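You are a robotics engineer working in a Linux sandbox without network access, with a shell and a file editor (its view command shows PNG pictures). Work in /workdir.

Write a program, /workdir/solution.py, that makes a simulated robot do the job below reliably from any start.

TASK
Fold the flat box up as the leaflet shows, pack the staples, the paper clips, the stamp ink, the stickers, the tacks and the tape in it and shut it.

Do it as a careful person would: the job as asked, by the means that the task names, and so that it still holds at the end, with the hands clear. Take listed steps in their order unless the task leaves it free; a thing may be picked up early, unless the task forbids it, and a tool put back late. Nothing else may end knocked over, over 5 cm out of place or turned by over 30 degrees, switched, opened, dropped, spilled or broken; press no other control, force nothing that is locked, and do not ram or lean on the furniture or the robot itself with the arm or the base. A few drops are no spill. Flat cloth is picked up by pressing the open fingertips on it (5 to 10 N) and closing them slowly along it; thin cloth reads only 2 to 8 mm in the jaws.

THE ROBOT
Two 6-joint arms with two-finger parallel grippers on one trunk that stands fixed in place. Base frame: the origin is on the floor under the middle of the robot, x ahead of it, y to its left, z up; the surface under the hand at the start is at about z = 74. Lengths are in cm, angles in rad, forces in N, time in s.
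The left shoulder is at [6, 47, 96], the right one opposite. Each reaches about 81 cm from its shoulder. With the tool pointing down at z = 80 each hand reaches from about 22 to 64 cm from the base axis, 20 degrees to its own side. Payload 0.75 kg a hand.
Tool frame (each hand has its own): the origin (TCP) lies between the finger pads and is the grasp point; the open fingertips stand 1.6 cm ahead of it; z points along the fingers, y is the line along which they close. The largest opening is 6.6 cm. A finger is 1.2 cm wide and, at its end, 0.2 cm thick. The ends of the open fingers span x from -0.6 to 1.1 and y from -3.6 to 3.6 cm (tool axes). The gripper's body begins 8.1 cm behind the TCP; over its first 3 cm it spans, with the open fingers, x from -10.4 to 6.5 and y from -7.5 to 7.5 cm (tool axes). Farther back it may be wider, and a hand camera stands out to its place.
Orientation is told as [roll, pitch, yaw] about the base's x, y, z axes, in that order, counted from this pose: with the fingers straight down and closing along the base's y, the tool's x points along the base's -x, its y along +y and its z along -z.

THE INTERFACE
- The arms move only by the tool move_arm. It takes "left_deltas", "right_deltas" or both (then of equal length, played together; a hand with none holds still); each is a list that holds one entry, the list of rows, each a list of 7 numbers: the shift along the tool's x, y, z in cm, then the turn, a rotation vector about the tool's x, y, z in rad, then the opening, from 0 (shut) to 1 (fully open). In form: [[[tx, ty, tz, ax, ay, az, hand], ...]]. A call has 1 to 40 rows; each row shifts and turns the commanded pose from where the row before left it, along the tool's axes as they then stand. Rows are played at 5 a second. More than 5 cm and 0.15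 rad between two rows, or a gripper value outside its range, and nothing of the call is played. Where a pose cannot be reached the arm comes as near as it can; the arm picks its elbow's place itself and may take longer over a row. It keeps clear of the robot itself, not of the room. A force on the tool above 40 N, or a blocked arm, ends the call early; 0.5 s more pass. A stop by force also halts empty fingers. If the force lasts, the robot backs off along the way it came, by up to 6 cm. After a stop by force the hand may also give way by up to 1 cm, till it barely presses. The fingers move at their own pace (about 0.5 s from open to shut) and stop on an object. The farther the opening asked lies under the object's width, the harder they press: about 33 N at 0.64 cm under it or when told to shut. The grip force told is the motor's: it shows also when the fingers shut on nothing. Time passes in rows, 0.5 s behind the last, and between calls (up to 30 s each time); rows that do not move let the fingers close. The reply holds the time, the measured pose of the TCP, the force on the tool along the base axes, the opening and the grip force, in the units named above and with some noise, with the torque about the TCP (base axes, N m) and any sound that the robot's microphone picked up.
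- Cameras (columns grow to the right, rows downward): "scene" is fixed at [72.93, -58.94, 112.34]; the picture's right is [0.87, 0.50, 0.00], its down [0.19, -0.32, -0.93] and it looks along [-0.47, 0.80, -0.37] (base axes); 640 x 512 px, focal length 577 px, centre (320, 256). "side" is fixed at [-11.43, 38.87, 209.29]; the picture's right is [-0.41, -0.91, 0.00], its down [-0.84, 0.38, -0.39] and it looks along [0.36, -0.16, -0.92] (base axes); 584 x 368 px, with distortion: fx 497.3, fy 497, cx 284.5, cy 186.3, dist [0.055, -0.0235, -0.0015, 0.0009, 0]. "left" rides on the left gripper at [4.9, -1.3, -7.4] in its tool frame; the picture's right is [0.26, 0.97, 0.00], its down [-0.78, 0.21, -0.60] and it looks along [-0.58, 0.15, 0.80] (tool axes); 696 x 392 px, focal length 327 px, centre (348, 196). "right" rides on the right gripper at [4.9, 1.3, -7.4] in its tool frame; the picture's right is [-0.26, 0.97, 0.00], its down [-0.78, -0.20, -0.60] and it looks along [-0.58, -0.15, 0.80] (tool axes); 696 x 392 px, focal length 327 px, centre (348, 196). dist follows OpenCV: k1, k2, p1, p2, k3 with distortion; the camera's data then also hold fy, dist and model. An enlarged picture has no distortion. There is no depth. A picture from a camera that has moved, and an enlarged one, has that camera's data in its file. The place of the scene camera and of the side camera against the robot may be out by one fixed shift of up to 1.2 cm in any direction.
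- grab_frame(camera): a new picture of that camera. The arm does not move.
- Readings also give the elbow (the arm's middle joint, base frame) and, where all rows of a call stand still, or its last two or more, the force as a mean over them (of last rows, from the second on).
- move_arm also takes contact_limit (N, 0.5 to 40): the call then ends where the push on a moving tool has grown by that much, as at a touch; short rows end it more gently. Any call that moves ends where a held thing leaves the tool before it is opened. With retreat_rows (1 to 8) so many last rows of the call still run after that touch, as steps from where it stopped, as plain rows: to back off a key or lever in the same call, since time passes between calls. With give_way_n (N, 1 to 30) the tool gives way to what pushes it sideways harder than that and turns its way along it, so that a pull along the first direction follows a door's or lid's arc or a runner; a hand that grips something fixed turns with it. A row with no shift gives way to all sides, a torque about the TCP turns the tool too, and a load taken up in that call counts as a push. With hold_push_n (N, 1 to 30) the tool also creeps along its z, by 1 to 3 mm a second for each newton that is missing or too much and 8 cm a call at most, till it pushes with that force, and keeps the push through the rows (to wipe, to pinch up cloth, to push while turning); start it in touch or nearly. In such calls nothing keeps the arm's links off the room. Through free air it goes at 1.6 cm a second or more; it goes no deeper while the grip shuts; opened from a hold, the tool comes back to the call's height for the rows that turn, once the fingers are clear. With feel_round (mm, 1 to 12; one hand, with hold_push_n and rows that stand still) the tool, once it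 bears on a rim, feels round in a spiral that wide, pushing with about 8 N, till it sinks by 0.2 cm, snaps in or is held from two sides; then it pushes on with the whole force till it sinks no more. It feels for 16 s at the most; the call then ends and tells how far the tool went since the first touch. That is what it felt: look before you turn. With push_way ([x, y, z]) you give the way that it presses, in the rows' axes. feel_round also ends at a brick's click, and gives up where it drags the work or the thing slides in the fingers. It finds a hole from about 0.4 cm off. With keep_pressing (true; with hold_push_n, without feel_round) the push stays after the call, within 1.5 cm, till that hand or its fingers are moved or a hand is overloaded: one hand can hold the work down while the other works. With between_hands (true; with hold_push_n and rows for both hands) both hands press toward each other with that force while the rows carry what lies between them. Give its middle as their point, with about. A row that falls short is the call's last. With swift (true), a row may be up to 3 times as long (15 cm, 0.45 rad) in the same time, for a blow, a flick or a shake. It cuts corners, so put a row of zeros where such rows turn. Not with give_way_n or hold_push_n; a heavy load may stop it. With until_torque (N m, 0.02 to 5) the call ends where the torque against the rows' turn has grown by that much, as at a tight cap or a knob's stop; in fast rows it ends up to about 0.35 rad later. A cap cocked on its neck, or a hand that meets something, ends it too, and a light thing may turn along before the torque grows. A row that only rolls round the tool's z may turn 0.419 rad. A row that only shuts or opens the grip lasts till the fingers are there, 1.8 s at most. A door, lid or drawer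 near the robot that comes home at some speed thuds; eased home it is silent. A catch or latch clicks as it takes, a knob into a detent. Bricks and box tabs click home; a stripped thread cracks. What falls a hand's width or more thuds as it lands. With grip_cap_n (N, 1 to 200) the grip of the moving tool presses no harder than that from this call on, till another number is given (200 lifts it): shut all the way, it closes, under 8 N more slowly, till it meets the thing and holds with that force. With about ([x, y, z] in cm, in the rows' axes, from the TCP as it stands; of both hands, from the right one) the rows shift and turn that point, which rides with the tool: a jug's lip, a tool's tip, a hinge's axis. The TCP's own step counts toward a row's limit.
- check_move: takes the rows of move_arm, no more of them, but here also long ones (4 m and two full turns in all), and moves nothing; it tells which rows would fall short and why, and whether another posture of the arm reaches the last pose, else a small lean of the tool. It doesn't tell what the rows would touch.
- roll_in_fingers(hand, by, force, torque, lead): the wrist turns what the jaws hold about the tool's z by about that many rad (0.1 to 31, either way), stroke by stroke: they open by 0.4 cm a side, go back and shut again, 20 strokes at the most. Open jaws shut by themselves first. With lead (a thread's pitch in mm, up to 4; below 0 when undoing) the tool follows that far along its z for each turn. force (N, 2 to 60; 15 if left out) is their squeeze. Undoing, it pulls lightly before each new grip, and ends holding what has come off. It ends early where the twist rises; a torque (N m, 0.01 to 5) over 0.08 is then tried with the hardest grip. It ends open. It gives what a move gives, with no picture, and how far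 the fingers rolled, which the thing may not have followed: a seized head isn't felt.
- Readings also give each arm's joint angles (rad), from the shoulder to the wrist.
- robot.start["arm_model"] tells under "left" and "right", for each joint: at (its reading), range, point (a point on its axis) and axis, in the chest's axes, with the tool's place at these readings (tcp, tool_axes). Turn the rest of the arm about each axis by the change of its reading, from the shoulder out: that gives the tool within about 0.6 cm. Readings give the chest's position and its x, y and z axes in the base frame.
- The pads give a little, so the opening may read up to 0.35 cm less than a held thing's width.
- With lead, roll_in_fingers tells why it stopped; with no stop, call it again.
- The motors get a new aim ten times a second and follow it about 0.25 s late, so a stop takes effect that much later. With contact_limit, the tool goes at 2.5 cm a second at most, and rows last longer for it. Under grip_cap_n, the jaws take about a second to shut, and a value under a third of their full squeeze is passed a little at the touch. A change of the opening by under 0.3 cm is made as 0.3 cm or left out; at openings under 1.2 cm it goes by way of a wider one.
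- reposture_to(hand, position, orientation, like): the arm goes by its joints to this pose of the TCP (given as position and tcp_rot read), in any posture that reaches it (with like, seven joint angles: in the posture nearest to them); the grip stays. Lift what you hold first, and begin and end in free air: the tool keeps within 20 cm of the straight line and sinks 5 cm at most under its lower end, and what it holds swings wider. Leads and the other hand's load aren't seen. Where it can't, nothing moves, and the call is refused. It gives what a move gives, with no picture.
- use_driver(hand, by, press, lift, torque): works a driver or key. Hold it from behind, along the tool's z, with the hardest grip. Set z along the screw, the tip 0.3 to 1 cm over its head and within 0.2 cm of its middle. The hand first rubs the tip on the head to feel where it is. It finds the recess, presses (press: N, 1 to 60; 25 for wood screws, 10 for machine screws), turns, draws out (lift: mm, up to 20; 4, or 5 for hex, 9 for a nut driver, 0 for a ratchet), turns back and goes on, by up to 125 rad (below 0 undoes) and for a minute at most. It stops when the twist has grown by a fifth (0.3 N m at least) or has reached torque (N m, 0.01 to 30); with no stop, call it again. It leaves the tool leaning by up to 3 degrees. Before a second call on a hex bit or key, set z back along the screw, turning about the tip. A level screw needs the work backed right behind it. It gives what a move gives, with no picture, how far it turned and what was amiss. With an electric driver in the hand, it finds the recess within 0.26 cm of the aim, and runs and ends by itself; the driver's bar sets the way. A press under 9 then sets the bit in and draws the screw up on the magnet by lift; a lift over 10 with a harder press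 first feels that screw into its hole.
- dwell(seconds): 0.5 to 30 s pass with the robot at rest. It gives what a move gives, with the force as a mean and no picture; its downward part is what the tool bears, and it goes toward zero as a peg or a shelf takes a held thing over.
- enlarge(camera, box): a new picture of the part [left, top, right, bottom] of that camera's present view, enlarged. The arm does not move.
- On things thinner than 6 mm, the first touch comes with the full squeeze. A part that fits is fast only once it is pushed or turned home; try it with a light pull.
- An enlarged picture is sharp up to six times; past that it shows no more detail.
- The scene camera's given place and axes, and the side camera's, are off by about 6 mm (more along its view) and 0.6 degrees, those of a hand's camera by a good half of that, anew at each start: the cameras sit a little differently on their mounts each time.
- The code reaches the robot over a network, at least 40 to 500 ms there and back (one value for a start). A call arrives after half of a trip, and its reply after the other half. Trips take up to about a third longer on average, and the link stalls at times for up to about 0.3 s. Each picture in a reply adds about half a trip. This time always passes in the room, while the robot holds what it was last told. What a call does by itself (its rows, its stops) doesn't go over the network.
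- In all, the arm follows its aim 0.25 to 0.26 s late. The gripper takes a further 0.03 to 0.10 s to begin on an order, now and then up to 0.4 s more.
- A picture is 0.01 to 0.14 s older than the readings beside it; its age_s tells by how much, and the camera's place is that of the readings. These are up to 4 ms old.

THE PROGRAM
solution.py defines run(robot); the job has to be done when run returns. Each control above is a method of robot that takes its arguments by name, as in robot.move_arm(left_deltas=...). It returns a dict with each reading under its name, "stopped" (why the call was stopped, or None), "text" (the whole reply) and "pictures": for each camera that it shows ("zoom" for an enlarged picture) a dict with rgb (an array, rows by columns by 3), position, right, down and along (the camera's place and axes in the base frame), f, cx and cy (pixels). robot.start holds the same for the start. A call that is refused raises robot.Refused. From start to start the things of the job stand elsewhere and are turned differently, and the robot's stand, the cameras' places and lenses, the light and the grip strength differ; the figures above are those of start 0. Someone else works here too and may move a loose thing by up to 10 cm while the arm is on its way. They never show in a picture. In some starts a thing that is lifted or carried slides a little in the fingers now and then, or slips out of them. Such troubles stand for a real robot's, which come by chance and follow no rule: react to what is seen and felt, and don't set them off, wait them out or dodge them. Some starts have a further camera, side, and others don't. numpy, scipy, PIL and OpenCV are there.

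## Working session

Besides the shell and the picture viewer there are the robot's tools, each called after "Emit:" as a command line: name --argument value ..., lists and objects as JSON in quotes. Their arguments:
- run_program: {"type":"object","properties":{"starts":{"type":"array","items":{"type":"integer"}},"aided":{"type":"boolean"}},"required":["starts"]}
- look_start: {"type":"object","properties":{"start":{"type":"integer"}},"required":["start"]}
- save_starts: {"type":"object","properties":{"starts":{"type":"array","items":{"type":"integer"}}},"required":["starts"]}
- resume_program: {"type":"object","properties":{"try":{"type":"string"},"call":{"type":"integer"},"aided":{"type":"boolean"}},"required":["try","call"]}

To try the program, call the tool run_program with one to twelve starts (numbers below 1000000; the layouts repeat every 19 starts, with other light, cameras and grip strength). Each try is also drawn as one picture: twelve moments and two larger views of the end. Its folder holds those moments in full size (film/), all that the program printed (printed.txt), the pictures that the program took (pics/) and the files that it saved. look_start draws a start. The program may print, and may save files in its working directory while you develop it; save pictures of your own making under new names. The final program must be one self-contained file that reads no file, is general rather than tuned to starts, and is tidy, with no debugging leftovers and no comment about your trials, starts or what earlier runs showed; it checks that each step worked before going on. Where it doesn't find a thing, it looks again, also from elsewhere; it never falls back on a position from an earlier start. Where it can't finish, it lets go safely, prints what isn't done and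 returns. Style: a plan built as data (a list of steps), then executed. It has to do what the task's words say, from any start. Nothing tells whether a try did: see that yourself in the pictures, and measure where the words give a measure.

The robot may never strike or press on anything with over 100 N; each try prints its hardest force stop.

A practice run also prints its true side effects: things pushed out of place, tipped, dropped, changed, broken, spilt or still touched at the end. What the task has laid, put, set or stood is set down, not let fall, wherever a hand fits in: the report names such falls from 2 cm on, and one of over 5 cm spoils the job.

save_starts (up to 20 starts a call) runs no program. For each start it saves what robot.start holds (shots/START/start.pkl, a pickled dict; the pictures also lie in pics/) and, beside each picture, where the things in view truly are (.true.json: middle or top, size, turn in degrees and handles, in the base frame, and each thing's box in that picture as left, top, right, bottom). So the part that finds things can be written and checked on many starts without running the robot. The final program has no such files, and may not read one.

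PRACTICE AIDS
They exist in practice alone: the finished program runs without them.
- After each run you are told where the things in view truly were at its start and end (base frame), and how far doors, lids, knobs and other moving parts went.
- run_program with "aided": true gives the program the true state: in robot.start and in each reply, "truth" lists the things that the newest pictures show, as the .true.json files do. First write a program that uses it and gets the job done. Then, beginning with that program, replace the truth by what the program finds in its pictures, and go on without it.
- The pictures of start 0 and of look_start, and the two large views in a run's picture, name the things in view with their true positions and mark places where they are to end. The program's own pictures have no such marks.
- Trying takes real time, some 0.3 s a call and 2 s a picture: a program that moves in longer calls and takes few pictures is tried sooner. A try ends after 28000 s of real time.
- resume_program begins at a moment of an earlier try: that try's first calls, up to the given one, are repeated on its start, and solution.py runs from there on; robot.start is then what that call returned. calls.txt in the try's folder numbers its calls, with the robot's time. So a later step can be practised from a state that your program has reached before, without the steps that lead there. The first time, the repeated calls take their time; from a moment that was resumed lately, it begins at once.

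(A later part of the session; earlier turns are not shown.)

Emit:
run_program --starts '[211,212,213,214,215,216,217,218,220,221]'

```text
start 211: the program ran to its end; ended at 1601 s after 1040 calls; force stops 0; side effects: none; picture: runs/132_start211/film.png
truly, at the start (base frame, cm): flat box middle [42.9, 16.9, 74.1], turned -11.0 degrees; staples middle [49.1, -31.4, 75.3], turned 63.0 degrees; flat box inside top [43.0, 17.1, 74.3], turned -11.0 degrees; paper clips middle [53.4, -23.8, 75.4], turned 56.0 degrees; stamp ink middle [42.3, -27.5, 75.7], turned 62.0 degrees; stickers middle [46.7, -19.9, 75.3], turned 58.0 degrees; tacks middle [35.5, -23.7, 75.4], turned 65.0 degrees; tape middle [39.9, -16.0, 75.3], turned 57.0 degrees; grey goods tray middle [44.5, -23.7, 74.6], turned 60.0 degrees; flat box left front ear middle [28.3, 8.2, 74.1], turned to -0.0 degrees (shut 90.0, open 0.0); flat box left side middle [30.3, 19.3, 74.1], turned to 0.0 degrees (shut 90.0, open 0.0); flat box front wall middle [40.9, 5.8, 74.1], turned to -0.0 degrees (shut 90.0, open 0.0); flat box wall top middle [40.3, 2.8, 74.1], turned to -0.0 degrees (shut 90.0, open 0.0); flat box inner wall middle [39.8, 0.0, 74.1], turned to -0.0 degrees (shut 90.0, open 0.0); flat box left back ear middle [32.4, 30.3, 74.1], turned to 0.0 degrees (shut 90.0, open 0.0); flat box right front ear middle [53.5, 3.5, 74.1], turned to -0.0 degrees (shut 90.0, open 0.0)
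truly, at the end (base frame, cm): flat box middle [39.5, 10.5, 74.1], turned 7.0 degrees; staples middle [45.5, 8.1, 75.2], turned -173.0 degrees; flat box inside top [39.5, 10.7, 74.3], turned 7.0 degrees; paper clips middle [34.9, 7.1, 75.3], turned -172.0 degrees; stamp ink middle [39.2, 13.8, 75.6], turned -173.0 degrees; stickers middle [45.0, 13.7, 75.2], turned 98.0 degrees; tacks middle [33.5, 13.0, 75.3], turned 7.0 degrees; tape middle [39.6, 8.2, 75.2], turned 45.0 degrees; grey goods tray middle [44.5, -23.7, 74.6], turned 60.0 degrees; flat box back wall middle [38.5, 19.2, 76.8], turned to 87.8 degrees (shut 90.0, open 0.0); flat box left back ear middle [31.3, 17.9, 76.8], turned to 89.5 degrees (shut 90.0, open 0.0); flat box right back ear middle [45.7, 19.7, 76.8], turned to 89.5 degrees (shut 90.0, open 0.0); flat box lid middle [39.5, 11.2, 79.1], turned to 94.5 degrees (shut 90.0, open 0.0); flat box left lid wing middle [30.1, 9.8, 77.1], turned to 96.8 degrees (shut 90.0, open 0.0); flat box left side middle [29.5, 9.3, 76.8], turned to 89.7 degrees (shut 90.0, open 0.0); flat box right lid wing middle [48.8, 12.2, 77.1], turned to 97.4 degrees (shut 90.0, open 0.0)
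truly, parts that move: flat box left front ear turns from 90 (shut) to 0 (open) degrees: -0 at the start, -46 to 159.1 on the way, 89.6 at the end; flat box left side turns from 90 (shut) to 0 (open) degrees: 0 at the start, 0 to 151.2 on the way, 89.7 at the end; flat box front wall turns from 90 (shut) to 0 (open) degrees: -0 at the start, -0.2 to 90.6 on the way, 89.5 at the end; flat box wall top turns from 90 (shut) to 0 (open) degrees: -0 at the start, -0 to 99.9 on the way, 80.3 at the end; flat box inner wall turns from 90 (shut) to 0 (open) degrees: -0 at the start, -0.2 to 110.3 on the way, 98.8 at the end; flat box left back ear turns from 90 (shut) to 0 (open) degrees: 0 at the start, -45.9 to 157.3 on the way, 89.5 at the end; flat box right front ear turns from 90 (shut) to 0 (open) degrees: -0 at the start, -64.2 to 157.2 on the way, 89.6 at the end; flat box left lid wing turns from 90 (shut) to 0 (open) degrees: 0 at the start, 0 to 166 on the way, 96.8 at the end
Done at 62 s: find the flat box.
Done at 76 s: find the leaflet and the tray.
Done at 141 s: feel how high the box lies.
Done at 161 s: feel how far the table goes.
Done at 283 s: raise the right side.
Done at 396 s: raise the left side.
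Done at 424 s: turn in the left front ear.
Done at 459 s: turn in the left back ear.
Done at 495 s: turn in the right back ear.
Done at 527 s: turn in the right front ear.
Done at 566 s: raise the inner wall.
Done at 616 s: raise the front wall.
Done at 659 s: crease the top of the front wall.
Done at 741 s: roll the inner wall over the ears.
Done at 741 s: click the inner wall's tabs home.
Done at 842 s: raise the left lid wing.
Done at 938 s: raise the right lid wing.
Done at 1042 s: raise the lid flap.
Done at 1110 s: pack the staples.
Done at 1176 s: pack the paper clips.
Done at 1246 s: pack the stamp ink.
Done at 1312 s: pack the stickers.
Done at 1374 s: pack the tacks.
Done at 1436 s: pack the tape.
Done at 1440 s: raise the left lid wing.
Done at 1440 s: raise the right lid wing.
Done at 1520 s: stand the back wall up with the lid.
Done at 1598 s: shut the lid.
The box is folded, packed and shut.

start 212: the program ran to its end; ended at 1923 s after 1052 calls; force stops 0; side effects: none; picture: runs/132_start212/film.png
truly, at the start (base frame, cm): flat box middle [31.6, 20.8, 74.1], turned -1.0 degrees; staples middle [37.9, -10.6, 75.3], turned -121.0 degrees; flat box inside top [31.6, 21.0, 74.3], turned -1.0 degrees; paper clips middle [33.0, -17.8, 75.4], turned -128.0 degrees; stamp ink middle [44.4, -14.9, 75.7], turned -122.0 degrees; stickers middle [39.5, -22.2, 75.3], turned -126.0 degrees; tacks middle [50.9, -19.3, 75.4], turned -119.0 degrees; tape middle [45.9, -26.6, 75.3], turned -127.0 degrees; flat box wall top middle [31.4, 6.5, 74.1], turned to -0.0 degrees (shut 90.0, open 0.0); flat box front wall middle [31.5, 9.5, 74.1], turned to -0.0 degrees (shut 90.0, open 0.0); flat box inner wall middle [31.4, 3.5, 74.1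], turned to -0.0 degrees (shut 90.0, open 0.0); flat box left front ear middle [18.7, 9.7, 74.1], turned to -0.0 degrees (shut 90.0, open 0.0); grey goods tray middle [41.9, -18.6, 74.6], turned -124.0 degrees; flat box right front ear middle [44.3, 9.4, 74.1], turned to -0.0 degrees (shut 90.0, open 0.0); flat box left side middle [18.8, 20.9, 74.1], turned to 0.0 degrees (shut 90.0, open 0.0); flat box right side middle [44.4, 20.6, 74.1], turned to 0.0 degrees (shut 90.0, open 0.0)
truly, at the end (base frame, cm): flat box middle [38.5, 12.6, 74.1], turned 10.0 degrees; staples middle [43.7, 10.5, 75.2], turned 10.0 degrees; flat box inside top [38.4, 12.8, 74.3], turned 10.0 degrees; paper clips middle [33.4, 9.1, 75.3], turned -171.0 degrees; stamp ink middle [37.9, 15.9, 75.6], turned -169.0 degrees; stickers middle [44.1, 16.1, 75.2], turned -80.0 degrees; tacks middle [32.0, 14.6, 75.3], turned -171.0 degrees; tape middle [38.2, 10.4, 75.2], turned -106.0 degrees; grey goods tray middle [41.9, -18.6, 74.6], turned -124.0 degrees; flat box back wall middle [37.0, 21.2, 76.8], turned to 87.8 degrees (shut 90.0, open 0.0); flat box left back ear middle [29.9, 19.6, 76.8], turned to 89.5 degrees (shut 90.0, open 0.0); flat box lid middle [38.3, 13.3, 79.1], turned to 94.5 degrees (shut 90.0, open 0.0); flat box left lid wing middle [29.1, 11.5, 77.1], turned to 96.5 degrees (shut 90.0, open 0.0); flat box left side middle [28.4, 10.9, 76.8], turned to 89.7 degrees (shut 90.0, open 0.0); flat box right lid wing middle [47.8, 14.6, 77.0], turned to 94.3 degrees (shut 90.0, open 0.0); flat box leaflet middle [62.6, 23.1, 87.3], turned -85.0 degrees
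truly, parts that move: flat box wall top turns from 90 (shut) to 0 (open) degrees: -0 at the start, -0 to 100.2 on the way, 80.1 at the end; flat box front wall turns from 90 (shut) to 0 (open) degrees: -0 at the start, -0.2 to 90.6 on the way, 89.6 at the end; flat box inner wall turns from 90 (shut) to 0 (open) degrees: -0 at the start, -0 to 110.1 on the way, 99 at the end; flat box left front ear turns from 90 (shut) to 0 (open) degrees: -0 at the start, -33.1 to 158.8 on the way, 89.6 at the end; flat box right front ear turns from 90 (shut) to 0 (open) degrees: -0 at the start, -28.8 to 160.6 on the way, 89.6 at the end; flat box left side turns from 90 (shut) to 0 (open) degrees: 0 at the start, 0 to 148.1 on the way, 89.7 at the end; flat box right side turns from 90 (shut) to 0 (open) degrees: 0 at the start, 0 to 148.5 on the way, 90 at the end; flat box back wall turns from 90 (shut) to 0 (open) degrees: -0 at the start, -0.8 to 90.5 on the way, 87.8 at the end
Done at 79 s: find the flat box.
Done at 96 s: find the leaflet and the tray.
Done at 171 s: feel how high the box lies.
Done at 194 s: feel how far the table goes.
Done at 370 s: raise the right side.
Done at 512 s: raise the left side.
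Done at 568 s: turn in the left front ear.
Done at 607 s: turn in the left back ear.
Done at 640 s: turn in the right back ear.
Done at 675 s: turn in the right front ear.
Done at 721 s: raise the inner wall.
Done at 780 s: raise the front wall.
Done at 816 s: crease the top of the front wall.
Done at 914 s: roll the inner wall over the ears.
Done at 914 s: click the inner wall's tabs home.
Done at 1048 s: raise the left lid wing.
Done at 1166 s: raise the right lid wing.
Done at 1248 s: raise the lid flap.
Done at 1338 s: pack the staples.
Done at 1421 s: pack the paper clips.
Done at 1498 s: pack the stamp ink.
Done at 1576 s: pack the stickers.
Done at 1653 s: pack the tacks.
Done at 1727 s: pack the tape.
Done at 1733 s: raise the left lid wing.
Done at 1733 s: raise the right lid wing.
Done at 1827 s: stand the back wall up with the lid.
Done at 1919 s: shut the lid.
The box is folded, packed and shut.

start 213: the program ran to its end; ended at 1749 s after 1018 calls; force stops 0; side effects: none; picture: runs/132_start213/film.png
truly, at the start (base frame, cm): flat box middle [30.3, 21.5, 74.1], turned 12.0 degrees; staples middle [45.8, -8.6, 75.3], turned 157.0 degrees; flat box inside top [30.3, 21.7, 74.3], turned 12.0 degrees; paper clips middle [37.9, -4.7, 75.4], turned 150.0 degrees; stamp ink middle [42.4, -15.6, 75.7], turned 156.0 degrees; stickers middle [34.5, -11.7, 75.3], turned 152.0 degrees; tacks middle [39.0, -22.6, 75.4], turned 159.0 degrees; tape middle [31.1, -18.7, 75.3], turned 151.0 degrees; flat box front wall middle [32.7, 10.4, 74.1], turned to -0.0 degrees (shut 90.0, open 0.0); flat box wall top middle [33.3, 7.5, 74.1], turned to -0.0 degrees (shut 90.0, open 0.0); flat box inner wall middle [33.9, 4.6, 74.1], turned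 to -0.0 degrees (shut 90.0, open 0.0); grey goods tray middle [38.4, -13.6, 74.6], turned 154.0 degrees; flat box right front ear middle [45.2, 13.2, 74.1], turned to -0.0 degrees (shut 90.0, open 0.0); flat box left front ear middle [20.1, 7.8, 74.1], turned to -0.0 degrees (shut 90.0, open 0.0); flat box right side middle [42.8, 24.2, 74.1], turned to 0.0 degrees (shut 90.0, open 0.0); flat box left side middle [17.8, 18.8, 74.1], turned to 0.0 degrees (shut 90.0, open 0.0)
truly, at the end (base frame, cm): flat box middle [38.9, 13.7, 74.1], turned 11.0 degrees; staples middle [45.4, 11.9, 75.2], turned -170.0 degrees; flat box inside top [38.9, 13.8, 74.3], turned 11.0 degrees; paper clips middle [34.0, 10.3, 75.3], turned 11.0 degrees; stamp ink middle [38.5, 16.9, 75.6], turned -170.0 degrees; stickers middle [44.3, 17.5, 75.2], turned 101.0 degrees; tacks middle [32.0, 15.4, 75.3], turned -169.0 degrees; tape middle [40.3, 11.6, 75.2], turned 108.0 degrees; flat box back wall middle [37.2, 22.3, 76.8], turned to 87.7 degrees (shut 90.0, open 0.0); flat box right back ear middle [44.4, 23.2, 76.8], turned to 89.5 degrees (shut 90.0, open 0.0); grey goods tray middle [38.5, -13.8, 74.6], turned 154.0 degrees; flat box lid middle [38.8, 14.3, 79.2], turned to 94.0 degrees (shut 90.0, open 0.0); flat box leaflet middle [63.9, 32.4, 87.3], turned -92.0 degrees; flat box left lid wing middle [29.6, 12.2, 77.1], turned to 97.1 degrees (shut 90.0, open 0.0); flat box right lid wing middle [48.1, 15.9, 77.1], turned to 96.7 degrees (shut 90.0, open 0.0); flat box left side middle [28.9, 11.7, 76.8], turned to 89.6 degrees (shut 90.0, open 0.0)
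truly, parts that move: flat box front wall turns from 90 (shut) to 0 (open) degrees: -0 at the start, -0.2 to 90.6 on the way, 89.5 at the end; flat box wall top turns from 90 (shut) to 0 (open) degrees: -0 at the start, -0 to 97.1 on the way, 80.7 at the end; flat box inner wall turns from 90 (shut) to 0 (open) degrees: -0 at the start, -0 to 109.4 on the way, 98.4 at the end; flat box right front ear turns from 90 (shut) to 0 (open) degrees: -0 at the start, -27.9 to 155.1 on the way, 89.6 at the end; flat box left front ear turns from 90 (shut) to 0 (open) degrees: -0 at the start, -69.1 to 158.5 on the way, 89.6 at the end; flat box right side turns from 90 (shut) to 0 (open) degrees: 0 at the start, 0 to 146.9 on the way, 89.6 at the end; flat box left side turns from 90 (shut) to 0 (open) degrees: 0 at the start, 0 to 157.5 on the way, 89.6 at the end; flat box back wall turns from 90 (shut) to 0 (open) degrees: -0 at the start, -1 to 90.5 on the way, 87.7 at the end
Done at 71 s: find the flat box.
Done at 87 s: find the leaflet and the tray.
Done at 156 s: feel how high the box lies.
Done at 178 s: feel how far the table goes.
Done at 317 s: raise the right side.
Done at 450 s: raise the left side.
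Done at 484 s: turn in the left front ear.
Done at 519 s: turn in the left back ear.
Done at 556 s: turn in the right back ear.
Done at 594 s: turn in the right front ear.
Done at 636 s: raise the inner wall.
Done at 693 s: raise the front wall.
Done at 723 s: crease the top of the front wall.
Done at 818 s: roll the inner wall over the ears.
Done at 818 s: click the inner wall's tabs home.
Done at 936 s: raise the left lid wing.
Done at 1048 s: raise the right lid wing.
Done at 1124 s: raise the lid flap.
Done at 1206 s: pack the staples.
Done at 1260 s: pack the paper clips.
Done at 1337 s: pack the stamp ink.
Done at 1407 s: pack the stickers.
Done at 1485 s: pack the tacks.
Done at 1560 s: pack the tape.
Done at 1566 s: raise the left lid wing.
Done at 1572 s: raise the right lid wing.
Done at 1664 s: stand the back wall up with the lid.
Done at 1746 s: shut the lid.
The box is folded, packed and shut.

start 214: the program ran to its end; ended at 1631 s after 1007 calls; force stops 0; side effects: none; picture: runs/132_start214/film.png
truly, at the start (base frame, cm): flat box middle [37.8, 17.2, 74.1], turned 6.0 degrees; staples middle [47.7, -12.1, 75.3], turned 173.0 degrees; flat box inside top [37.8, 17.3, 74.3], turned 6.0 degrees; paper clips middle [39.0, -10.6, 75.4], turned 166.0 degrees; stamp ink middle [46.4, -19.8, 75.7], turned 172.0 degrees; stickers middle [37.7, -18.3, 75.3], turned 168.0 degrees; tacks middle [45.1, -27.5, 75.4], turned 175.0 degrees; tape middle [36.4, -26.0, 75.3], turned 167.0 degrees; flat box front wall middle [39.0, 5.9, 74.1], turned to -0.0 degrees (shut 90.0, open 0.0); flat box wall top middle [39.4, 2.9, 74.1], turned to -0.0 degrees (shut 90.0, open 0.0); flat box inner wall middle [39.7, 0.0, 74.1], turned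 to -0.0 degrees (shut 90.0, open 0.0); flat box left front ear middle [26.3, 4.6, 74.1], turned to -0.0 degrees (shut 90.0, open 0.0); grey goods tray middle [42.0, -19.0, 74.6], turned 170.0 degrees; flat box left side middle [25.0, 15.8, 74.1], turned to -0.0 degrees (shut 90.0, open 0.0); flat box right front ear middle [51.7, 7.4, 74.1], turned to -0.0 degrees (shut 90.0, open 0.0); flat box right side middle [50.5, 18.6, 74.1], turned to 0.0 degrees (shut 90.0, open 0.0)
truly, at the end (base frame, cm): flat box middle [37.5, 13.9, 74.1], turned 2.0 degrees; staples middle [43.6, 11.3, 75.2], turned -177.0 degrees; flat box inside top [37.5, 14.1, 74.3], turned 2.0 degrees; paper clips middle [32.3, 11.3, 75.3], turned -178.0 degrees; stamp ink middle [37.7, 17.2, 75.6], turned -178.0 degrees; stickers middle [43.2, 16.4, 75.2], turned -179.0 degrees; tacks middle [31.5, 16.8, 75.3], turned -178.0 degrees; tape middle [38.2, 11.7, 75.2], turned 118.0 degrees; flat box back wall middle [37.2, 22.7, 76.8], turned to 87.8 degrees (shut 90.0, open 0.0); flat box left back ear middle [30.0, 22.0, 76.8], turned to 89.5 degrees (shut 90.0, open 0.0); grey goods tray middle [42.0, -19.0, 74.6], turned 170.0 degrees; flat box right back ear middle [44.4, 22.5, 76.8], turned to 89.7 degrees (shut 90.0, open 0.0); flat box lid middle [37.5, 14.6, 79.1], turned to 94.5 degrees (shut 90.0, open 0.0); flat box left lid wing middle [28.0, 14.0, 77.1], turned to 95.9 degrees (shut 90.0, open 0.0); flat box left side middle [27.4, 13.6, 76.8], turned to 90.7 degrees (shut 90.0, open 0.0); flat box right lid wing middle [47.0, 14.7, 77.1], turned to 95.1 degrees (shut 90.0, open 0.0)
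truly, parts that move: flat box front wall turns from 90 (shut) to 0 (open) degrees: -0 at the start, -1.2 to 91.1 on the way, 89.5 at the end; flat box wall top turns from 90 (shut) to 0 (open) degrees: -0 at the start, -0.1 to 100.3 on the way, 82.8 at the end; flat box inner wall turns from 90 (shut) to 0 (open) degrees: -0 at the start, -0 to 110.4 on the way, 96.3 at the end; flat box left front ear turns from 90 (shut) to 0 (open) degrees: -0 at the start, -41.7 to 157.5 on the way, 89.6 at the end; flat box left side turns from 90 (shut) to 0 (open) degrees: -0 at the start, -0 to 150.1 on the way, 90.7 at the end; flat box right front ear turns from 90 (shut) to 0 (open) degrees: -0 at the start, -28.6 to 158.3 on the way, 89.6 at the end; flat box right side turns from 90 (shut) to 0 (open) degrees: 0 at the start, 0 to 147.1 on the way, 89.7 at the end; flat box left back ear turns from 90 (shut) to 0 (open) degrees: 0 at the start, -41.7 to 155.5 on the way, 89.5 at the end
Done at 72 s: find the flat box.
Done at 87 s: find the leaflet and the tray.
Done at 162 s: feel how high the box lies.
Done at 184 s: feel how far the table goes.
Done at 290 s: raise the right side.
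Done at 417 s: raise the left side.
Done at 448 s: turn in the left front ear.
Done at 485 s: turn in the left back ear.
Done at 524 s: turn in the right back ear.
Done at 560 s: turn in the right front ear.
Done at 603 s: raise the inner wall.
Done at 655 s: raise the front wall.
Done at 687 s: crease the top of the front wall.
Done at 792 s: roll the inner wall over the ears.
Done at 792 s: click the inner wall's tabs home.
Done at 905 s: raise the left lid wing.
Done at 1001 s: raise the right lid wing.
Done at 1074 s: raise the lid flap.
Done at 1151 s: pack the staples.
Done at 1218 s: pack the paper clips.
Done at 1282 s: pack the stamp ink.
Done at 1346 s: pack the stickers.
Done at 1412 s: pack the tacks.
Done at 1478 s: pack the tape.
Done at 1482 s: raise the left lid wing.
Done at 1482 s: raise the right lid wing.
Done at 1548 s: stand the back wall up with the lid.
Done at 1628 s: shut the lid.
The box is folded, packed and shut.

start 215: the program ran to its end; ended at 1836 s after 1057 calls; force stops 0; side effects: none; picture: runs/132_start215/film.png
truly, at the start (base frame, cm): flat box middle [36.4, 30.9, 74.1], turned 19.0 degrees; staples middle [51.4, 1.3, 75.3], turned -179.0 degrees; flat box inside top [36.3, 31.1, 74.3], turned 19.0 degrees; paper clips middle [42.6, 1.7, 75.4], turned 174.0 degrees; stamp ink middle [51.2, -6.4, 75.7], turned -180.0 degrees; stickers middle [42.4, -6.1, 75.3], turned 176.0 degrees; tacks middle [50.9, -14.2, 75.4], turned -177.0 degrees; tape middle [42.1, -13.9, 75.3], turned 175.0 degrees; flat box front wall middle [40.1, 20.2, 74.1], turned to -0.0 degrees (shut 90.0, open 0.0); flat box wall top middle [41.0, 17.4, 74.1], turned to -0.0 degrees (shut 90.0, open 0.0); flat box left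 front ear middle [28.0, 16.1, 74.1], turned to -0.0 degrees (shut 90.0, open 0.0); flat box inner wall middle [42.0, 14.6, 74.1], turned to -0.0 degrees (shut 90.0, open 0.0); flat box left side middle [24.2, 26.7, 74.1], turned to 0.0 degrees (shut 90.0, open 0.0); flat box right front ear middle [52.1, 24.5, 74.1], turned to -0.0 degrees (shut 90.0, open 0.0); flat box right side middle [48.5, 35.1, 74.1], turned to 0.0 degrees (shut 90.0, open 0.0); grey goods tray middle [46.8, -6.3, 74.6], turned 178.0 degrees
truly, at the end (base frame, cm): flat box middle [37.4, 16.1, 74.1], turned 9.0 degrees; staples middle [43.0, 14.0, 75.2], turned -171.0 degrees; flat box inside top [37.4, 16.3, 74.3], turned 9.0 degrees; paper clips middle [32.7, 13.0, 75.3], turned 9.0 degrees; stamp ink middle [36.8, 19.4, 75.6], turned -171.0 degrees; stickers middle [42.8, 19.7, 75.2], turned -171.0 degrees; tacks middle [30.8, 18.1, 75.3], turned -171.0 degrees; tape middle [37.8, 13.9, 75.2], turned 35.0 degrees; flat box back wall middle [36.0, 24.8, 76.8], turned to 87.8 degrees (shut 90.0, open 0.0); flat box left back ear middle [29.0, 23.2, 76.8], turned to 89.5 degrees (shut 90.0, open 0.0); flat box right back ear middle [43.2, 25.5, 76.8], turned to 89.5 degrees (shut 90.0, open 0.0); flat box lid middle [37.3, 16.8, 79.1], turned to 94.5 degrees (shut 90.0, open 0.0); flat box left lid wing middle [28.0, 15.1, 77.1], turned to 96.8 degrees (shut 90.0, open 0.0); flat box left side middle [27.4, 14.5, 76.8], turned to 89.7 degrees (shut 90.0, open 0.0); flat box right lid wing middle [46.7, 18.1, 77.1], turned to 97.9 degrees (shut 90.0, open 0.0); flat box right side middle [47.5, 17.8, 76.8], turned to 89.7 degrees (shut 90.0, open 0.0)
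truly, parts that move: flat box front wall turns from 90 (shut) to 0 (open) degrees: -0 at the start, -0.2 to 90.6 on the way, 89.5 at the end; flat box wall top turns from 90 (shut) to 0 (open) degrees: -0 at the start, -0.1 to 100.3 on the way, 82.6 at the end; flat box left front ear turns from 90 (shut) to 0 (open) degrees: -0 at the start, -41.3 to 155.1 on the way, 89.6 at the end; flat box inner wall turns from 90 (shut) to 0 (open) degrees: -0 at the start, -0 to 109.1 on the way, 96.5 at the end; flat box left side turns from 90 (shut) to 0 (open) degrees: 0 at the start, 0 to 151.7 on the way, 89.7 at the end; flat box right front ear turns from 90 (shut) to 0 (open) degrees: -0 at the start, -40.3 to 156.7 on the way, 89.6 at the end; flat box right side turns from 90 (shut) to 0 (open) degrees: 0 at the start, 0 to 151.6 on the way, 89.7 at the end; flat box left back ear turns from 90 (shut) to 0 (open) degrees: 0 at the start, -41.7 to 157 on the way, 89.5 at the end
Done at 73 s: find the flat box.
Done at 89 s: find the leaflet and the tray.
Done at 162 s: feel how high the box lies.
Done at 185 s: feel how far the table goes.
Done at 326 s: raise the right side.
Done at 488 s: raise the left side.
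Done at 523 s: turn in the left front ear.
Done at 560 s: turn in the left back ear.
Done at 596 s: turn in the right back ear.
Done at 649 s: turn in the right front ear.
Done at 690 s: raise the inner wall.
Done at 746 s: raise the front wall.
Done at 778 s: crease the top of the front wall.
Done at 880 s: roll the inner wall over the ears.
Done at 880 s: click the inner wall's tabs home.
Done at 1000 s: raise the left lid wing.
Done at 1111 s: raise the right lid wing.
Done at 1182 s: raise the lid flap.
Done at 1286 s: pack the staples.
Done at 1335 s: pack the paper clips.
Done at 1426 s: pack the stamp ink.
Done at 1500 s: pack the stickers.
Done at 1573 s: pack the tacks.
Done at 1650 s: pack the tape.
Done at 1656 s: raise the left lid wing.
Done at 1662 s: raise the right lid wing.
Done at 1754 s: stand the back wall up with the lid.
Done at 1831 s: shut the lid.
The box is folded, packed and shut.

start 216: the program ran to its end; ended at 1821 s after 1240 calls; force stops 1, the hardest at 44 N; side effects: none; picture: runs/132_start216/film.png
truly, at the start (base frame, cm): flat box middle [26.5, 5.1, 74.1], turned 13.0 degrees; staples middle [35.6, -34.9, 75.3], turned 5.0 degrees; flat box inside top [26.5, 5.3, 74.3], turned 13.0 degrees; paper clips middle [44.4, -34.5, 75.4], turned -2.0 degrees; stamp ink middle [35.3, -27.1, 75.7], turned 4.0 degrees; stickers middle [44.1, -26.7, 75.3], turned 0.0 degrees; tacks middle [35.0, -19.3, 75.4], turned 7.0 degrees; tape middle [43.8, -18.9, 75.3], turned -1.0 degrees; flat box front wall middle [29.0, -5.9, 74.1], turned to -0.0 degrees (shut 90.0, open 0.0); flat box wall top middle [29.6, -8.8, 74.1], turned to -0.0 degrees (shut 90.0, open 0.0); flat box inner wall middle [30.3, -11.7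, 74.1], turned to -0.0 degrees (shut 90.0, open 0.0); flat box right front ear middle [41.5, -3.1, 74.1], turned to -0.0 degrees (shut 90.0, open 0.0); flat box right side middle [39.0, 7.9, 74.1], turned to 0.0 degrees (shut 90.0, open 0.0); flat box left front ear middle [16.5, -8.6, 74.1], turned to -0.0 degrees (shut 90.0, open 0.0); flat box left side middle [14.0, 2.3, 74.1], turned to 0.0 degrees (shut 90.0, open 0.0); flat box back wall middle [24.0, 16.2, 74.1], turned to -0.0 degrees (shut 90.0, open 0.0)
truly, at the end (base frame, cm): flat box middle [36.3, 18.2, 74.1], turned 9.0 degrees; staples middle [42.3, 16.4, 75.2], turned 10.0 degrees; flat box inside top [36.2, 18.3, 74.3], turned 9.0 degrees; paper clips middle [31.3, 14.8, 75.3], turned 9.0 degrees; stamp ink middle [35.9, 21.7, 75.6], turned 9.0 degrees; stickers middle [41.3, 21.8, 75.2], turned 9.0 degrees; tacks middle [29.5, 20.4, 75.3], turned 11.0 degrees; tape middle [36.7, 16.1, 75.2], turned 16.0 degrees; grey goods tray middle [39.7, -26.9, 74.6], turned 2.0 degrees; flat box back wall middle [34.8, 26.8, 76.8], turned to 87.8 degrees (shut 90.0, open 0.0); flat box left back ear middle [27.8, 25.3, 76.8], turned to 89.5 degrees (shut 90.0, open 0.0); flat box right back ear middle [42.1, 27.6, 76.8], turned to 89.5 degrees (shut 90.0, open 0.0); flat box lid middle [36.1, 18.9, 79.1], turned to 94.5 degrees (shut 90.0, open 0.0); flat box left lid wing middle [26.8, 17.1, 77.1], turned to 96.5 degrees (shut 90.0, open 0.0); flat box right lid wing middle [45.5, 20.1, 77.1], turned to 96.7 degrees (shut 90.0, open 0.0); flat box left side middle [26.2, 16.5, 76.8], turned to 90.2 degrees (shut 90.0, open 0.0)
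truly, parts that move: flat box front wall turns from 90 (shut) to 0 (open) degrees: -0 at the start, -0.3 to 90.5 on the way, 89.5 at the end; flat box wall top turns from 90 (shut) to 0 (open) degrees: -0 at the start, -0 to 99.7 on the way, 82.3 at the end; flat box inner wall turns from 90 (shut) to 0 (open) degrees: -0 at the start, -0 to 108.1 on the way, 96.9 at the end; flat box right front ear turns from 90 (shut) to 0 (open) degrees: -0 at the start, -26.5 to 157.6 on the way, 89.6 at the end; flat box right side turns from 90 (shut) to 0 (open) degrees: 0 at the start, 0 to 147.5 on the way, 89.3 at the end; flat box left front ear turns from 90 (shut) to 0 (open) degrees: -0 at the start, -65.2 to 159.5 on the way, 89.6 at the end; flat box left side turns from 90 (shut) to 0 (open) degrees: 0 at the start, 0 to 156.1 on the way, 90.2 at the end; flat box back wall turns from 90 (shut) to 0 (open) degrees: -0 at the start, -0.8 to 90.5 on the way, 87.8 at the end
Done at 68 s: find the flat box.
Done at 80 s: find the leaflet and the tray.
Done at 144 s: feel how high the box lies.
Done at 163 s: feel how far the table goes.
Done at 325 s: raise the right side.
Done at 455 s: raise the left side.
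Done at 509 s: turn in the left front ear.
Done at 544 s: turn in the left back ear.
Done at 573 s: turn in the right back ear.
Done at 626 s: turn in the right front ear.
Done at 666 s: raise the inner wall.
Done at 718 s: raise the front wall.
Done at 744 s: crease the top of the front wall.
Done at 828 s: roll the inner wall over the ears.
Done at 828 s: click the inner wall's tabs home.
Done at 943 s: raise the left lid wing.
Done at 1113 s: raise the right lid wing.
Done at 1226 s: raise the lid flap.
Done at 1300 s: pack the staples.
Done at 1382 s: pack the paper clips.
Done at 1445 s: pack the stamp ink.
Done at 1508 s: pack the stickers.
Trying to pack the tacks: the thing is not between the fingers as it was seen.
Done at 1600 s: pack the tacks.
Done at 1662 s: pack the tape.
Done at 1667 s: raise the left lid wing.
Done at 1667 s: raise the right lid wing.
Done at 1748 s: stand the back wall up with the lid.
Done at 1817 s: shut the lid.
The box is folded, packed and shut.

start 217: the program ran to its end; ended at 1578 s after 938 calls; force stops 0; side effects: none; picture: runs/132_start217/film.png
truly, at the start (base frame, cm): flat box middle [33.1, 28.9, 74.1], turned -6.0 degrees; staples middle [46.1, -12.1, 75.3], turned 85.0 degrees; flat box inside top [33.1, 29.0, 74.3], turned -6.0 degrees; paper clips middle [47.4, -3.3, 75.4], turned 78.0 degrees; stamp ink middle [38.4, -10.9, 75.7], turned 84.0 degrees; stickers middle [39.7, -2.2, 75.3], turned 80.0 degrees; tacks middle [30.7, -9.8, 75.4], turned 87.0 degrees; tape middle [32.0, -1.1, 75.3], turned 79.0 degrees; flat box front wall middle [31.9, 17.6, 74.1], turned to -0.0 degrees (shut 90.0, open 0.0); flat box wall top middle [31.5, 14.6, 74.1], turned to -0.0 degrees (shut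 90.0, open 0.0); flat box right front ear middle [44.6, 16.3, 74.1], turned to -0.0 degrees (shut 90.0, open 0.0); flat box inner wall middle [31.2, 11.7, 74.1], turned to -0.0 degrees (shut 90.0, open 0.0); grey goods tray middle [39.0, -6.6, 74.6], turned 82.0 degrees; flat box right side middle [45.9, 27.4, 74.1], turned to 0.0 degrees (shut 90.0, open 0.0); flat box left front ear middle [19.2, 19.1, 74.1], turned to -0.0 degrees (shut 90.0, open 0.0); flat box left side middle [20.4, 30.3, 74.1], turned to -0.0 degrees (shut 90.0, open 0.0)
truly, at the end (base frame, cm): flat box middle [38.5, 13.5, 74.1], turned 1.0 degrees; staples middle [43.9, 10.8, 75.2], turned -180.0 degrees; flat box inside top [38.5, 13.7, 74.3], turned 1.0 degrees; paper clips middle [33.3, 11.1, 75.3], turned -179.0 degrees; stamp ink middle [38.5, 17.0, 75.6], turned -178.0 degrees; stickers middle [43.8, 16.2, 75.2], turned 180.0 degrees; tacks middle [33.0, 16.6, 75.3], turned 0.0 degrees; tape middle [38.5, 11.4, 75.2], turned 55.0 degrees; flat box left back ear middle [31.2, 21.8, 76.8], turned to 89.5 degrees (shut 90.0, open 0.0); flat box back wall middle [38.4, 22.3, 76.8], turned to 87.8 degrees (shut 90.0, open 0.0); flat box right back ear middle [45.6, 22.0, 76.8], turned to 89.5 degrees (shut 90.0, open 0.0); flat box lid middle [38.5, 14.2, 79.1], turned to 94.5 degrees (shut 90.0, open 0.0); flat box left lid wing middle [29.1, 13.9, 77.1], turned to 97.8 degrees (shut 90.0, open 0.0); flat box left side middle [28.4, 13.4, 76.8], turned to 90.4 degrees (shut 90.0, open 0.0); flat box right lid wing middle [47.9, 14.1, 77.1], turned to 97.3 degrees (shut 90.0, open 0.0); grey goods tray middle [39.0, -6.6, 74.6], turned 82.0 degrees
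truly, parts that move: flat box front wall turns from 90 (shut) to 0 (open) degrees: -0 at the start, -0.2 to 90.7 on the way, 89.5 at the end; flat box wall top turns from 90 (shut) to 0 (open) degrees: -0 at the start, -0.2 to 98.2 on the way, 81.1 at the end; flat box right front ear turns from 90 (shut) to 0 (open) degrees: -0 at the start, -78.8 to 157.7 on the way, 89.6 at the end; flat box inner wall turns from 90 (shut) to 0 (open) degrees: -0 at the start, -0 to 109.2 on the way, 98.1 at the end; flat box right side turns from 90 (shut) to 0 (open) degrees: 0 at the start, 0 to 161.4 on the way, 89.7 at the end; flat box left front ear turns from 90 (shut) to 0 (open) degrees: -0 at the start, -26.8 to 158.2 on the way, 89.6 at the end; flat box left side turns from 90 (shut) to 0 (open) degrees: -0 at the start, -0 to 145.9 on the way, 90.4 at the end; flat box back wall turns from 90 (shut) to 0 (open) degrees: -0 at the start, -1.3 to 90.5 on the way, 87.8 at the end
Done at 61 s: find the flat box.
Done at 77 s: find the leaflet and the tray.
Done at 119 s: feel how high the box lies.
Done at 141 s: feel how far the table goes.
Done at 248 s: raise the right side.
Done at 370 s: raise the left side.
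Done at 404 s: turn in the left front ear.
Done at 444 s: turn in the left back ear.
Done at 474 s: turn in the right back ear.
Done at 515 s: turn in the right front ear.
Done at 559 s: raise the inner wall.
Done at 614 s: raise the front wall.
Done at 645 s: crease the top of the front wall.
Done at 738 s: roll the inner wall over the ears.
Done at 738 s: click the inner wall's tabs home.
Done at 848 s: raise the left lid wing.
Done at 950 s: raise the right lid wing.
Done at 1057 s: raise the lid flap.
Done at 1125 s: pack the staples.
Done at 1201 s: pack the paper clips.
Done at 1281 s: pack the stamp ink.
Done at 1326 s: pack the stickers.
Done at 1373 s: pack the tacks.
Done at 1407 s: pack the tape.
Done at 1412 s: raise the left lid wing.
Done at 1412 s: raise the right lid wing.
Done at 1493 s: stand the back wall up with the lid.
Done at 1575 s: shut the lid.
The box is folded, packed and shut.

start 218: the program ran to its end; ended at 1942 s after 1053 calls; force stops 1, the hardest at 40 N; side effects: none; picture: runs/132_start218/film.png
truly, at the start (base frame, cm): flat box middle [31.2, 30.9, 74.1], turned 18.0 degrees; staples middle [32.9, -6.7, 75.3], turned -47.0 degrees; flat box inside top [31.2, 31.1, 74.3], turned 18.0 degrees; paper clips middle [38.6, -13.4, 75.4], turned -54.0 degrees; stamp ink middle [38.8, -1.6, 75.7], turned -48.0 degrees; stickers middle [44.5, -8.3, 75.3], turned -52.0 degrees; tacks middle [44.8, 3.4, 75.4], turned -45.0 degrees; tape middle [50.5, -3.3, 75.3], turned -53.0 degrees; grey goods tray middle [41.7, -5.0, 74.6], turned -50.0 degrees; flat box leaflet middle [60.7, 38.2, 87.3], turned -91.0 degrees; flat box inner wall middle [36.5, 14.5, 74.1], turned to -0.0 degrees (shut 90.0, open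 0.0); flat box right side middle [43.4, 34.9, 74.1], turned to 0.0 degrees (shut 90.0, open 0.0); flat box wall top middle [35.6, 17.3, 74.1], turned to -0.0 degrees (shut 90.0, open 0.0); flat box right front ear middle [46.9, 24.2, 74.1], turned to -0.0 degrees (shut 90.0, open 0.0); flat box left front ear middle [22.5, 16.3, 74.1], turned to -0.0 degrees (shut 90.0, open 0.0); flat box front wall middle [34.7, 20.1, 74.1], turned to -0.0 degrees (shut 90.0, open 0.0)
truly, at the end (base frame, cm): flat box middle [36.1, 18.7, 74.1], turned 8.0 degrees; staples middle [41.7, 16.6, 75.2], turned 9.0 degrees; flat box inside top [36.1, 18.9, 74.3], turned 8.0 degrees; paper clips middle [31.3, 15.6, 75.3], turned 7.0 degrees; stamp ink middle [34.9, 21.8, 75.6], turned 9.0 degrees; stickers middle [41.8, 22.0, 75.2], turned 8.0 degrees; tacks middle [29.9, 20.9, 75.3], turned 7.0 degrees; tape middle [36.0, 16.4, 75.2], turned -38.0 degrees; flat box back wall middle [34.9, 27.4, 76.8], turned to 87.8 degrees (shut 90.0, open 0.0); flat box left back ear middle [27.8, 26.0, 76.8], turned to 89.5 degrees (shut 90.0, open 0.0); flat box right back ear middle [42.2, 28.0, 76.8], turned to 89.5 degrees (shut 90.0, open 0.0); flat box lid middle [36.0, 19.4, 79.1], turned to 94.5 degrees (shut 90.0, open 0.0); flat box left lid wing middle [26.7, 17.9, 77.1], turned to 97.1 degrees (shut 90.0, open 0.0); flat box left side middle [26.1, 17.3, 76.8], turned to 89.7 degrees (shut 90.0, open 0.0); flat box right lid wing middle [45.4, 20.5, 77.1], turned to 97.2 degrees (shut 90.0, open 0.0); flat box leaflet middle [60.7, 38.2, 87.3], turned -91.0 degrees
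truly, parts that move: flat box inner wall turns from 90 (shut) to 0 (open) degrees: -0 at the start, -0.1 to 109.7 on the way, 99.1 at the end; flat box right side turns from 90 (shut) to 0 (open) degrees: 0 at the start, 0 to 146.5 on the way, 89.7 at the end; flat box wall top turns from 90 (shut) to 0 (open) degrees: -0 at the start, -0.2 to 96.8 on the way, 80 at the end; flat box right front ear turns from 90 (shut) to 0 (open) degrees: -0 at the start, -23.8 to 157.2 on the way, 89.6 at the end; flat box left front ear turns from 90 (shut) to 0 (open) degrees: -0 at the start, -62.2 to 155.3 on the way, 89.6 at the end; flat box front wall turns from 90 (shut) to 0 (open) degrees: -0 at the start, -1.3 to 90.9 on the way, 89.6 at the end; flat box left side turns from 90 (shut) to 0 (open) degrees: 0 at the start, 0 to 156 on the way, 89.7 at the end; flat box back wall turns from 90 (shut) to 0 (open) degrees: -0 at the start, -1.3 to 90.5 on the way, 87.8 at the end
Done at 64 s: find the flat box.
Done at 81 s: find the leaflet and the tray.
Done at 156 s: feel how high the box lies.
Done at 182 s: feel how far the table goes.
Done at 347 s: raise the right side.
Done at 490 s: raise the left side.
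Done at 551 s: turn in the left front ear.
Done at 586 s: turn in the left back ear.
Done at 622 s: turn in the right back ear.
Done at 684 s: turn in the right front ear.
Done at 768 s: raise the inner wall.
Done at 836 s: raise the front wall.
Done at 872 s: crease the top of the front wall.
Done at 970 s: roll the inner wall over the ears.
Done at 970 s: click the inner wall's tabs home.
Done at 1105 s: raise the left lid wing.
Done at 1227 s: raise the right lid wing.
Done at 1346 s: raise the lid flap.
Done at 1402 s: pack the staples.
Done at 1489 s: pack the paper clips.
Done at 1532 s: pack the stamp ink.
Done at 1618 s: pack the stickers.
Done at 1664 s: pack the tacks.
Done at 1754 s: pack the tape.
Done at 1760 s: raise the left lid wing.
Done at 1760 s: raise the right lid wing.
Done at 1856 s: stand the back wall up with the lid.
Done at 1937 s: shut the lid.
The box is folded, packed and shut.

start 220: the program ran to its end; ended at 1626 s after 990 calls; force stops 0; side effects: none; picture: runs/132_start220/film.png
truly, at the start (base frame, cm): flat box middle [42.7, 23.6, 74.1], turned -3.0 degrees; staples middle [33.3, -20.1, 75.3], turned -22.0 degrees; flat box inside top [42.7, 23.8, 74.3], turned -3.0 degrees; paper clips middle [41.3, -23.9, 75.4], turned -29.0 degrees; stamp ink middle [36.6, -13.1, 75.7], turned -23.0 degrees; stickers middle [44.6, -16.8, 75.3], turned -27.0 degrees; tacks middle [39.9, -6.0, 75.4], turned -20.0 degrees; tape middle [47.9, -9.7, 75.3], turned -28.0 degrees; flat box front wall middle [42.1, 12.3, 74.1], turned to -0.0 degrees (shut 90.0, open 0.0); flat box left side middle [29.9, 24.3, 74.1], turned to 0.0 degrees (shut 90.0, open 0.0); flat box left front ear middle [29.3, 13.1, 74.1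], turned to -0.0 degrees (shut 90.0, open 0.0); flat box wall top middle [41.9, 9.3, 74.1], turned to -0.0 degrees (shut 90.0, open 0.0); flat box inner wall middle [41.8, 6.4, 74.1], turned to -0.0 degrees (shut 90.0, open 0.0); flat box back wall middle [43.3, 34.9, 74.1], turned to -0.0 degrees (shut 90.0, open 0.0); flat box left back ear middle [30.5, 35.5, 74.1], turned to 0.0 degrees (shut 90.0, open 0.0); flat box right side middle [55.5, 22.9, 74.1], turned to 0.0 degrees (shut 90.0, open 0.0)
truly, at the end (base frame, cm): flat box middle [37.8, 17.2, 74.1], turned 2.0 degrees; staples middle [43.2, 14.8, 75.2], turned 3.0 degrees; flat box inside top [37.8, 17.4, 74.3], turned 2.0 degrees; paper clips middle [32.1, 14.2, 75.3], turned 1.0 degrees; stamp ink middle [37.5, 20.6, 75.6], turned 2.0 degrees; stickers middle [43.3, 20.1, 75.2], turned 92.0 degrees; tacks middle [31.5, 20.2, 75.3], turned -178.0 degrees; tape middle [37.7, 15.1, 75.2], turned 34.0 degrees; flat box left back ear middle [30.3, 25.2, 76.8], turned to 89.5 degrees (shut 90.0, open 0.0); flat box back wall middle [37.4, 25.9, 76.8], turned to 87.8 degrees (shut 90.0, open 0.0); flat box lid middle [37.7, 17.9, 79.1], turned to 94.5 degrees (shut 90.0, open 0.0); grey goods tray middle [40.8, -14.7, 74.6], turned -25.0 degrees; flat box left lid wing middle [28.3, 17.3, 77.1], turned to 97.7 degrees (shut 90.0, open 0.0); flat box left side middle [27.7, 16.8, 76.8], turned to 90.7 degrees (shut 90.0, open 0.0); flat box right lid wing middle [47.2, 18.0, 77.1], turned to 97.0 degrees (shut 90.0, open 0.0); flat box right side middle [47.9, 17.6, 76.8], turned to 89.7 degrees (shut 90.0, open 0.0)
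truly, parts that move: flat box front wall turns from 90 (shut) to 0 (open) degrees: -0 at the start, -0.2 to 90.8 on the way, 89.5 at the end; flat box left side turns from 90 (shut) to 0 (open) degrees: 0 at the start, 0 to 153.8 on the way, 90.7 at the end; flat box left front ear turns from 90 (shut) to 0 (open) degrees: -0 at the start, -55.1 to 153.7 on the way, 89.6 at the end; flat box wall top turns from 90 (shut) to 0 (open) degrees: -0 at the start, -0.2 to 97.3 on the way, 81.1 at the end; flat box inner wall turns from 90 (shut) to 0 (open) degrees: -0 at the start, -0 to 110 on the way, 98.1 at the end; flat box back wall turns from 90 (shut) to 0 (open) degrees: -0 at the start, -0.6 to 90.5 on the way, 87.8 at the end; flat box left back ear turns from 90 (shut) to 0 (open) degrees: 0 at the start, -55 to 159.8 on the way, 89.5 at the end; flat box right side turns from 90 (shut) to 0 (open) degrees: 0 at the start, 0 to 152.8 on the way, 89.7 at the end
Done at 62 s: find the flat box.
Done at 77 s: find the leaflet and the tray.
Done at 150 s: feel how high the box lies.
Done at 172 s: feel how far the table goes.
Done at 291 s: raise the right side.
Done at 395 s: raise the left side.
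Done at 429 s: turn in the left front ear.
Done at 484 s: turn in the left back ear.
Done at 522 s: turn in the right back ear.
Done at 558 s: turn in the right front ear.
Done at 598 s: raise the inner wall.
Done at 649 s: raise the front wall.
Done at 676 s: crease the top of the front wall.
Done at 770 s: roll the inner wall over the ears.
Done at 770 s: click the inner wall's tabs home.
Done at 872 s: raise the left lid wing.
Done at 972 s: raise the right lid wing.
Done at 1051 s: raise the lid flap.
Done at 1133 s: pack the staples.
Done at 1206 s: pack the paper clips.
Done at 1279 s: pack the stamp ink.
Done at 1351 s: pack the stickers.
Done at 1402 s: pack the tacks.
Done at 1475 s: pack the tape.
Done at 1480 s: raise the left lid wing.
Done at 1480 s: raise the right lid wing.
Done at 1544 s: stand the back wall up with the lid.
Done at 1623 s: shut the lid.
The box is folded, packed and shut.

start 221: the program ran to its end; ended at 1827 s after 1113 calls; force stops 2, the hardest at 43 N; side effects: none; picture: runs/132_start221/film.png
truly, at the start (base frame, cm): flat box middle [40.3, 22.2, 74.1], turned -15.0 degrees; staples middle [36.6, -9.4, 75.3], turned -97.0 degrees; flat box inside top [40.4, 22.3, 74.3], turned -15.0 degrees; paper clips middle [35.1, -18.1, 75.4], turned -104.0 degrees; stamp ink middle [44.3, -10.8, 75.7], turned -98.0 degrees; stickers middle [42.8, -19.4, 75.3], turned -102.0 degrees; tacks middle [52.0, -12.1, 75.4], turned -95.0 degrees; tape middle [50.5, -20.8, 75.3], turned -103.0 degrees; grey goods tray middle [43.5, -15.1, 74.6], turned -100.0 degrees; flat box front wall middle [37.3, 11.3, 74.1], turned to -0.0 degrees (shut 90.0, open 0.0); flat box wall top middle [36.5, 8.4, 74.1], turned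 to -0.0 degrees (shut 90.0, open 0.0); flat box inner wall middle [35.7, 5.6, 74.1], turned to -0.0 degrees (shut 90.0, open 0.0); flat box left front ear middle [25.0, 14.8, 74.1], turned to -0.0 degrees (shut 90.0, open 0.0); flat box left side middle [28.0, 25.6, 74.1], turned to 0.0 degrees (shut 90.0, open 0.0); flat box right front ear middle [49.7, 7.9, 74.1], turned to -0.0 degrees (shut 90.0, open 0.0); flat box right side middle [52.7, 18.8, 74.1], turned to 0.0 degrees (shut 90.0, open 0.0)
truly, at the end (base frame, cm): flat box middle [38.0, 17.9, 74.1], turned 10.0 degrees; staples middle [44.1, 16.0, 75.2], turned -170.0 degrees; flat box inside top [38.0, 18.1, 74.3], turned 10.0 degrees; paper clips middle [33.4, 14.8, 75.3], turned -171.0 degrees; stamp ink middle [37.4, 21.0, 75.6], turned 10.0 degrees; stickers middle [43.7, 21.3, 75.2], turned -80.0 degrees; tacks middle [31.5, 19.9, 75.3], turned -170.0 degrees; tape middle [28.2, 5.8, 74.9], turned -19.0 degrees; flat box left lid wing middle [24.9, 38.5, 76.2], turned to 96.2 degrees (shut 90.0, open 0.0); flat box lid flap middle [32.8, 48.8, 76.1], turned to 63.1 degrees (shut 90.0, open 0.0); flat box lid middle [34.3, 39.8, 74.1], turned to 0.0 degrees (shut 90.0, open 0.0); flat box right lid wing middle [43.7, 41.7, 76.2], turned to 93.7 degrees (shut 90.0, open 0.0); flat box left back ear middle [29.6, 25.0, 76.7], turned to 89.2 degrees (shut 90.0, open 0.0); flat box back wall middle [36.1, 29.1, 74.1], turned to -0.0 degrees (shut 90.0, open 0.0); flat box right back ear middle [43.7, 27.4, 76.8], turned to 89.1 degrees (shut 90.0, open 0.0); grey goods tray middle [43.5, -15.1, 74.6], turned -100.0 degrees
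truly, parts that move: flat box front wall turns from 90 (shut) to 0 (open) degrees: -0 at the start, -0.2 to 90.8 on the way, 89.5 at the end; flat box wall top turns from 90 (shut) to 0 (open) degrees: -0 at the start, -0.1 to 100.5 on the way, 94.8 at the end; flat box inner wall turns from 90 (shut) to 0 (open) degrees: -0 at the start, -0 to 109.5 on the way, 84.4 at the end; flat box left front ear turns from 90 (shut) to 0 (open) degrees: -0 at the start, -28.5 to 156.5 on the way, 89.6 at the end; flat box left side turns from 90 (shut) to 0 (open) degrees: 0 at the start, 0 to 147.1 on the way, 91.4 at the end; flat box right front ear turns from 90 (shut) to 0 (open) degrees: -0 at the start, -67.9 to 157.2 on the way, 89.6 at the end; flat box right side turns from 90 (shut) to 0 (open) degrees: 0 at the start, 0 to 157.4 on the way, 90 at the end; flat box left back ear turns from 90 (shut) to 0 (open) degrees: 0 at the start, -28.5 to 156.3 on the way, 89.2 at the end
Done at 59 s: find the flat box.
Done at 73 s: find the leaflet and the tray.
Done at 142 s: feel how high the box lies.
Done at 161 s: feel how far the table goes.
Done at 266 s: raise the right side.
Done at 388 s: raise the left side.
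Done at 421 s: turn in the left front ear.
Done at 453 s: turn in the left back ear.
Done at 491 s: turn in the right back ear.
Done at 522 s: turn in the right front ear.
Done at 562 s: raise the inner wall.
Done at 617 s: raise the front wall.
Done at 646 s: crease the top of the front wall.
Done at 733 s: roll the inner wall over the ears.
Done at 733 s: click the inner wall's tabs home.
Done at 831 s: raise the left lid wing.
Done at 932 s: raise the right lid wing.
Done at 1007 s: raise the lid flap.
Done at 1045 s: pack the staples.
Done at 1119 s: pack the paper clips.
Done at 1188 s: pack the stamp ink.
Done at 1254 s: pack the stickers.
Done at 1326 s: pack the tacks.
Trying to pack the tape: the left hand was stopped on its way.
Trying to pack the tape: the tape cannot be found.
Trying to pack the tape: the tape cannot be found.
Trying to pack the tape: the tape cannot be found.
Trying to pack the tape: the tape cannot be found.
Trying to pack the tape: the tape cannot be found.
Trying to pack the tape: the left hand was stopped on its way.
Trying to pack the tape: the tape cannot be found.
Could not pack the tape: the tape cannot be found. Not done: pack the tape; raise the left lid wing; raise the right lid wing; stand the back wall up with the lid; shut the lid.
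```

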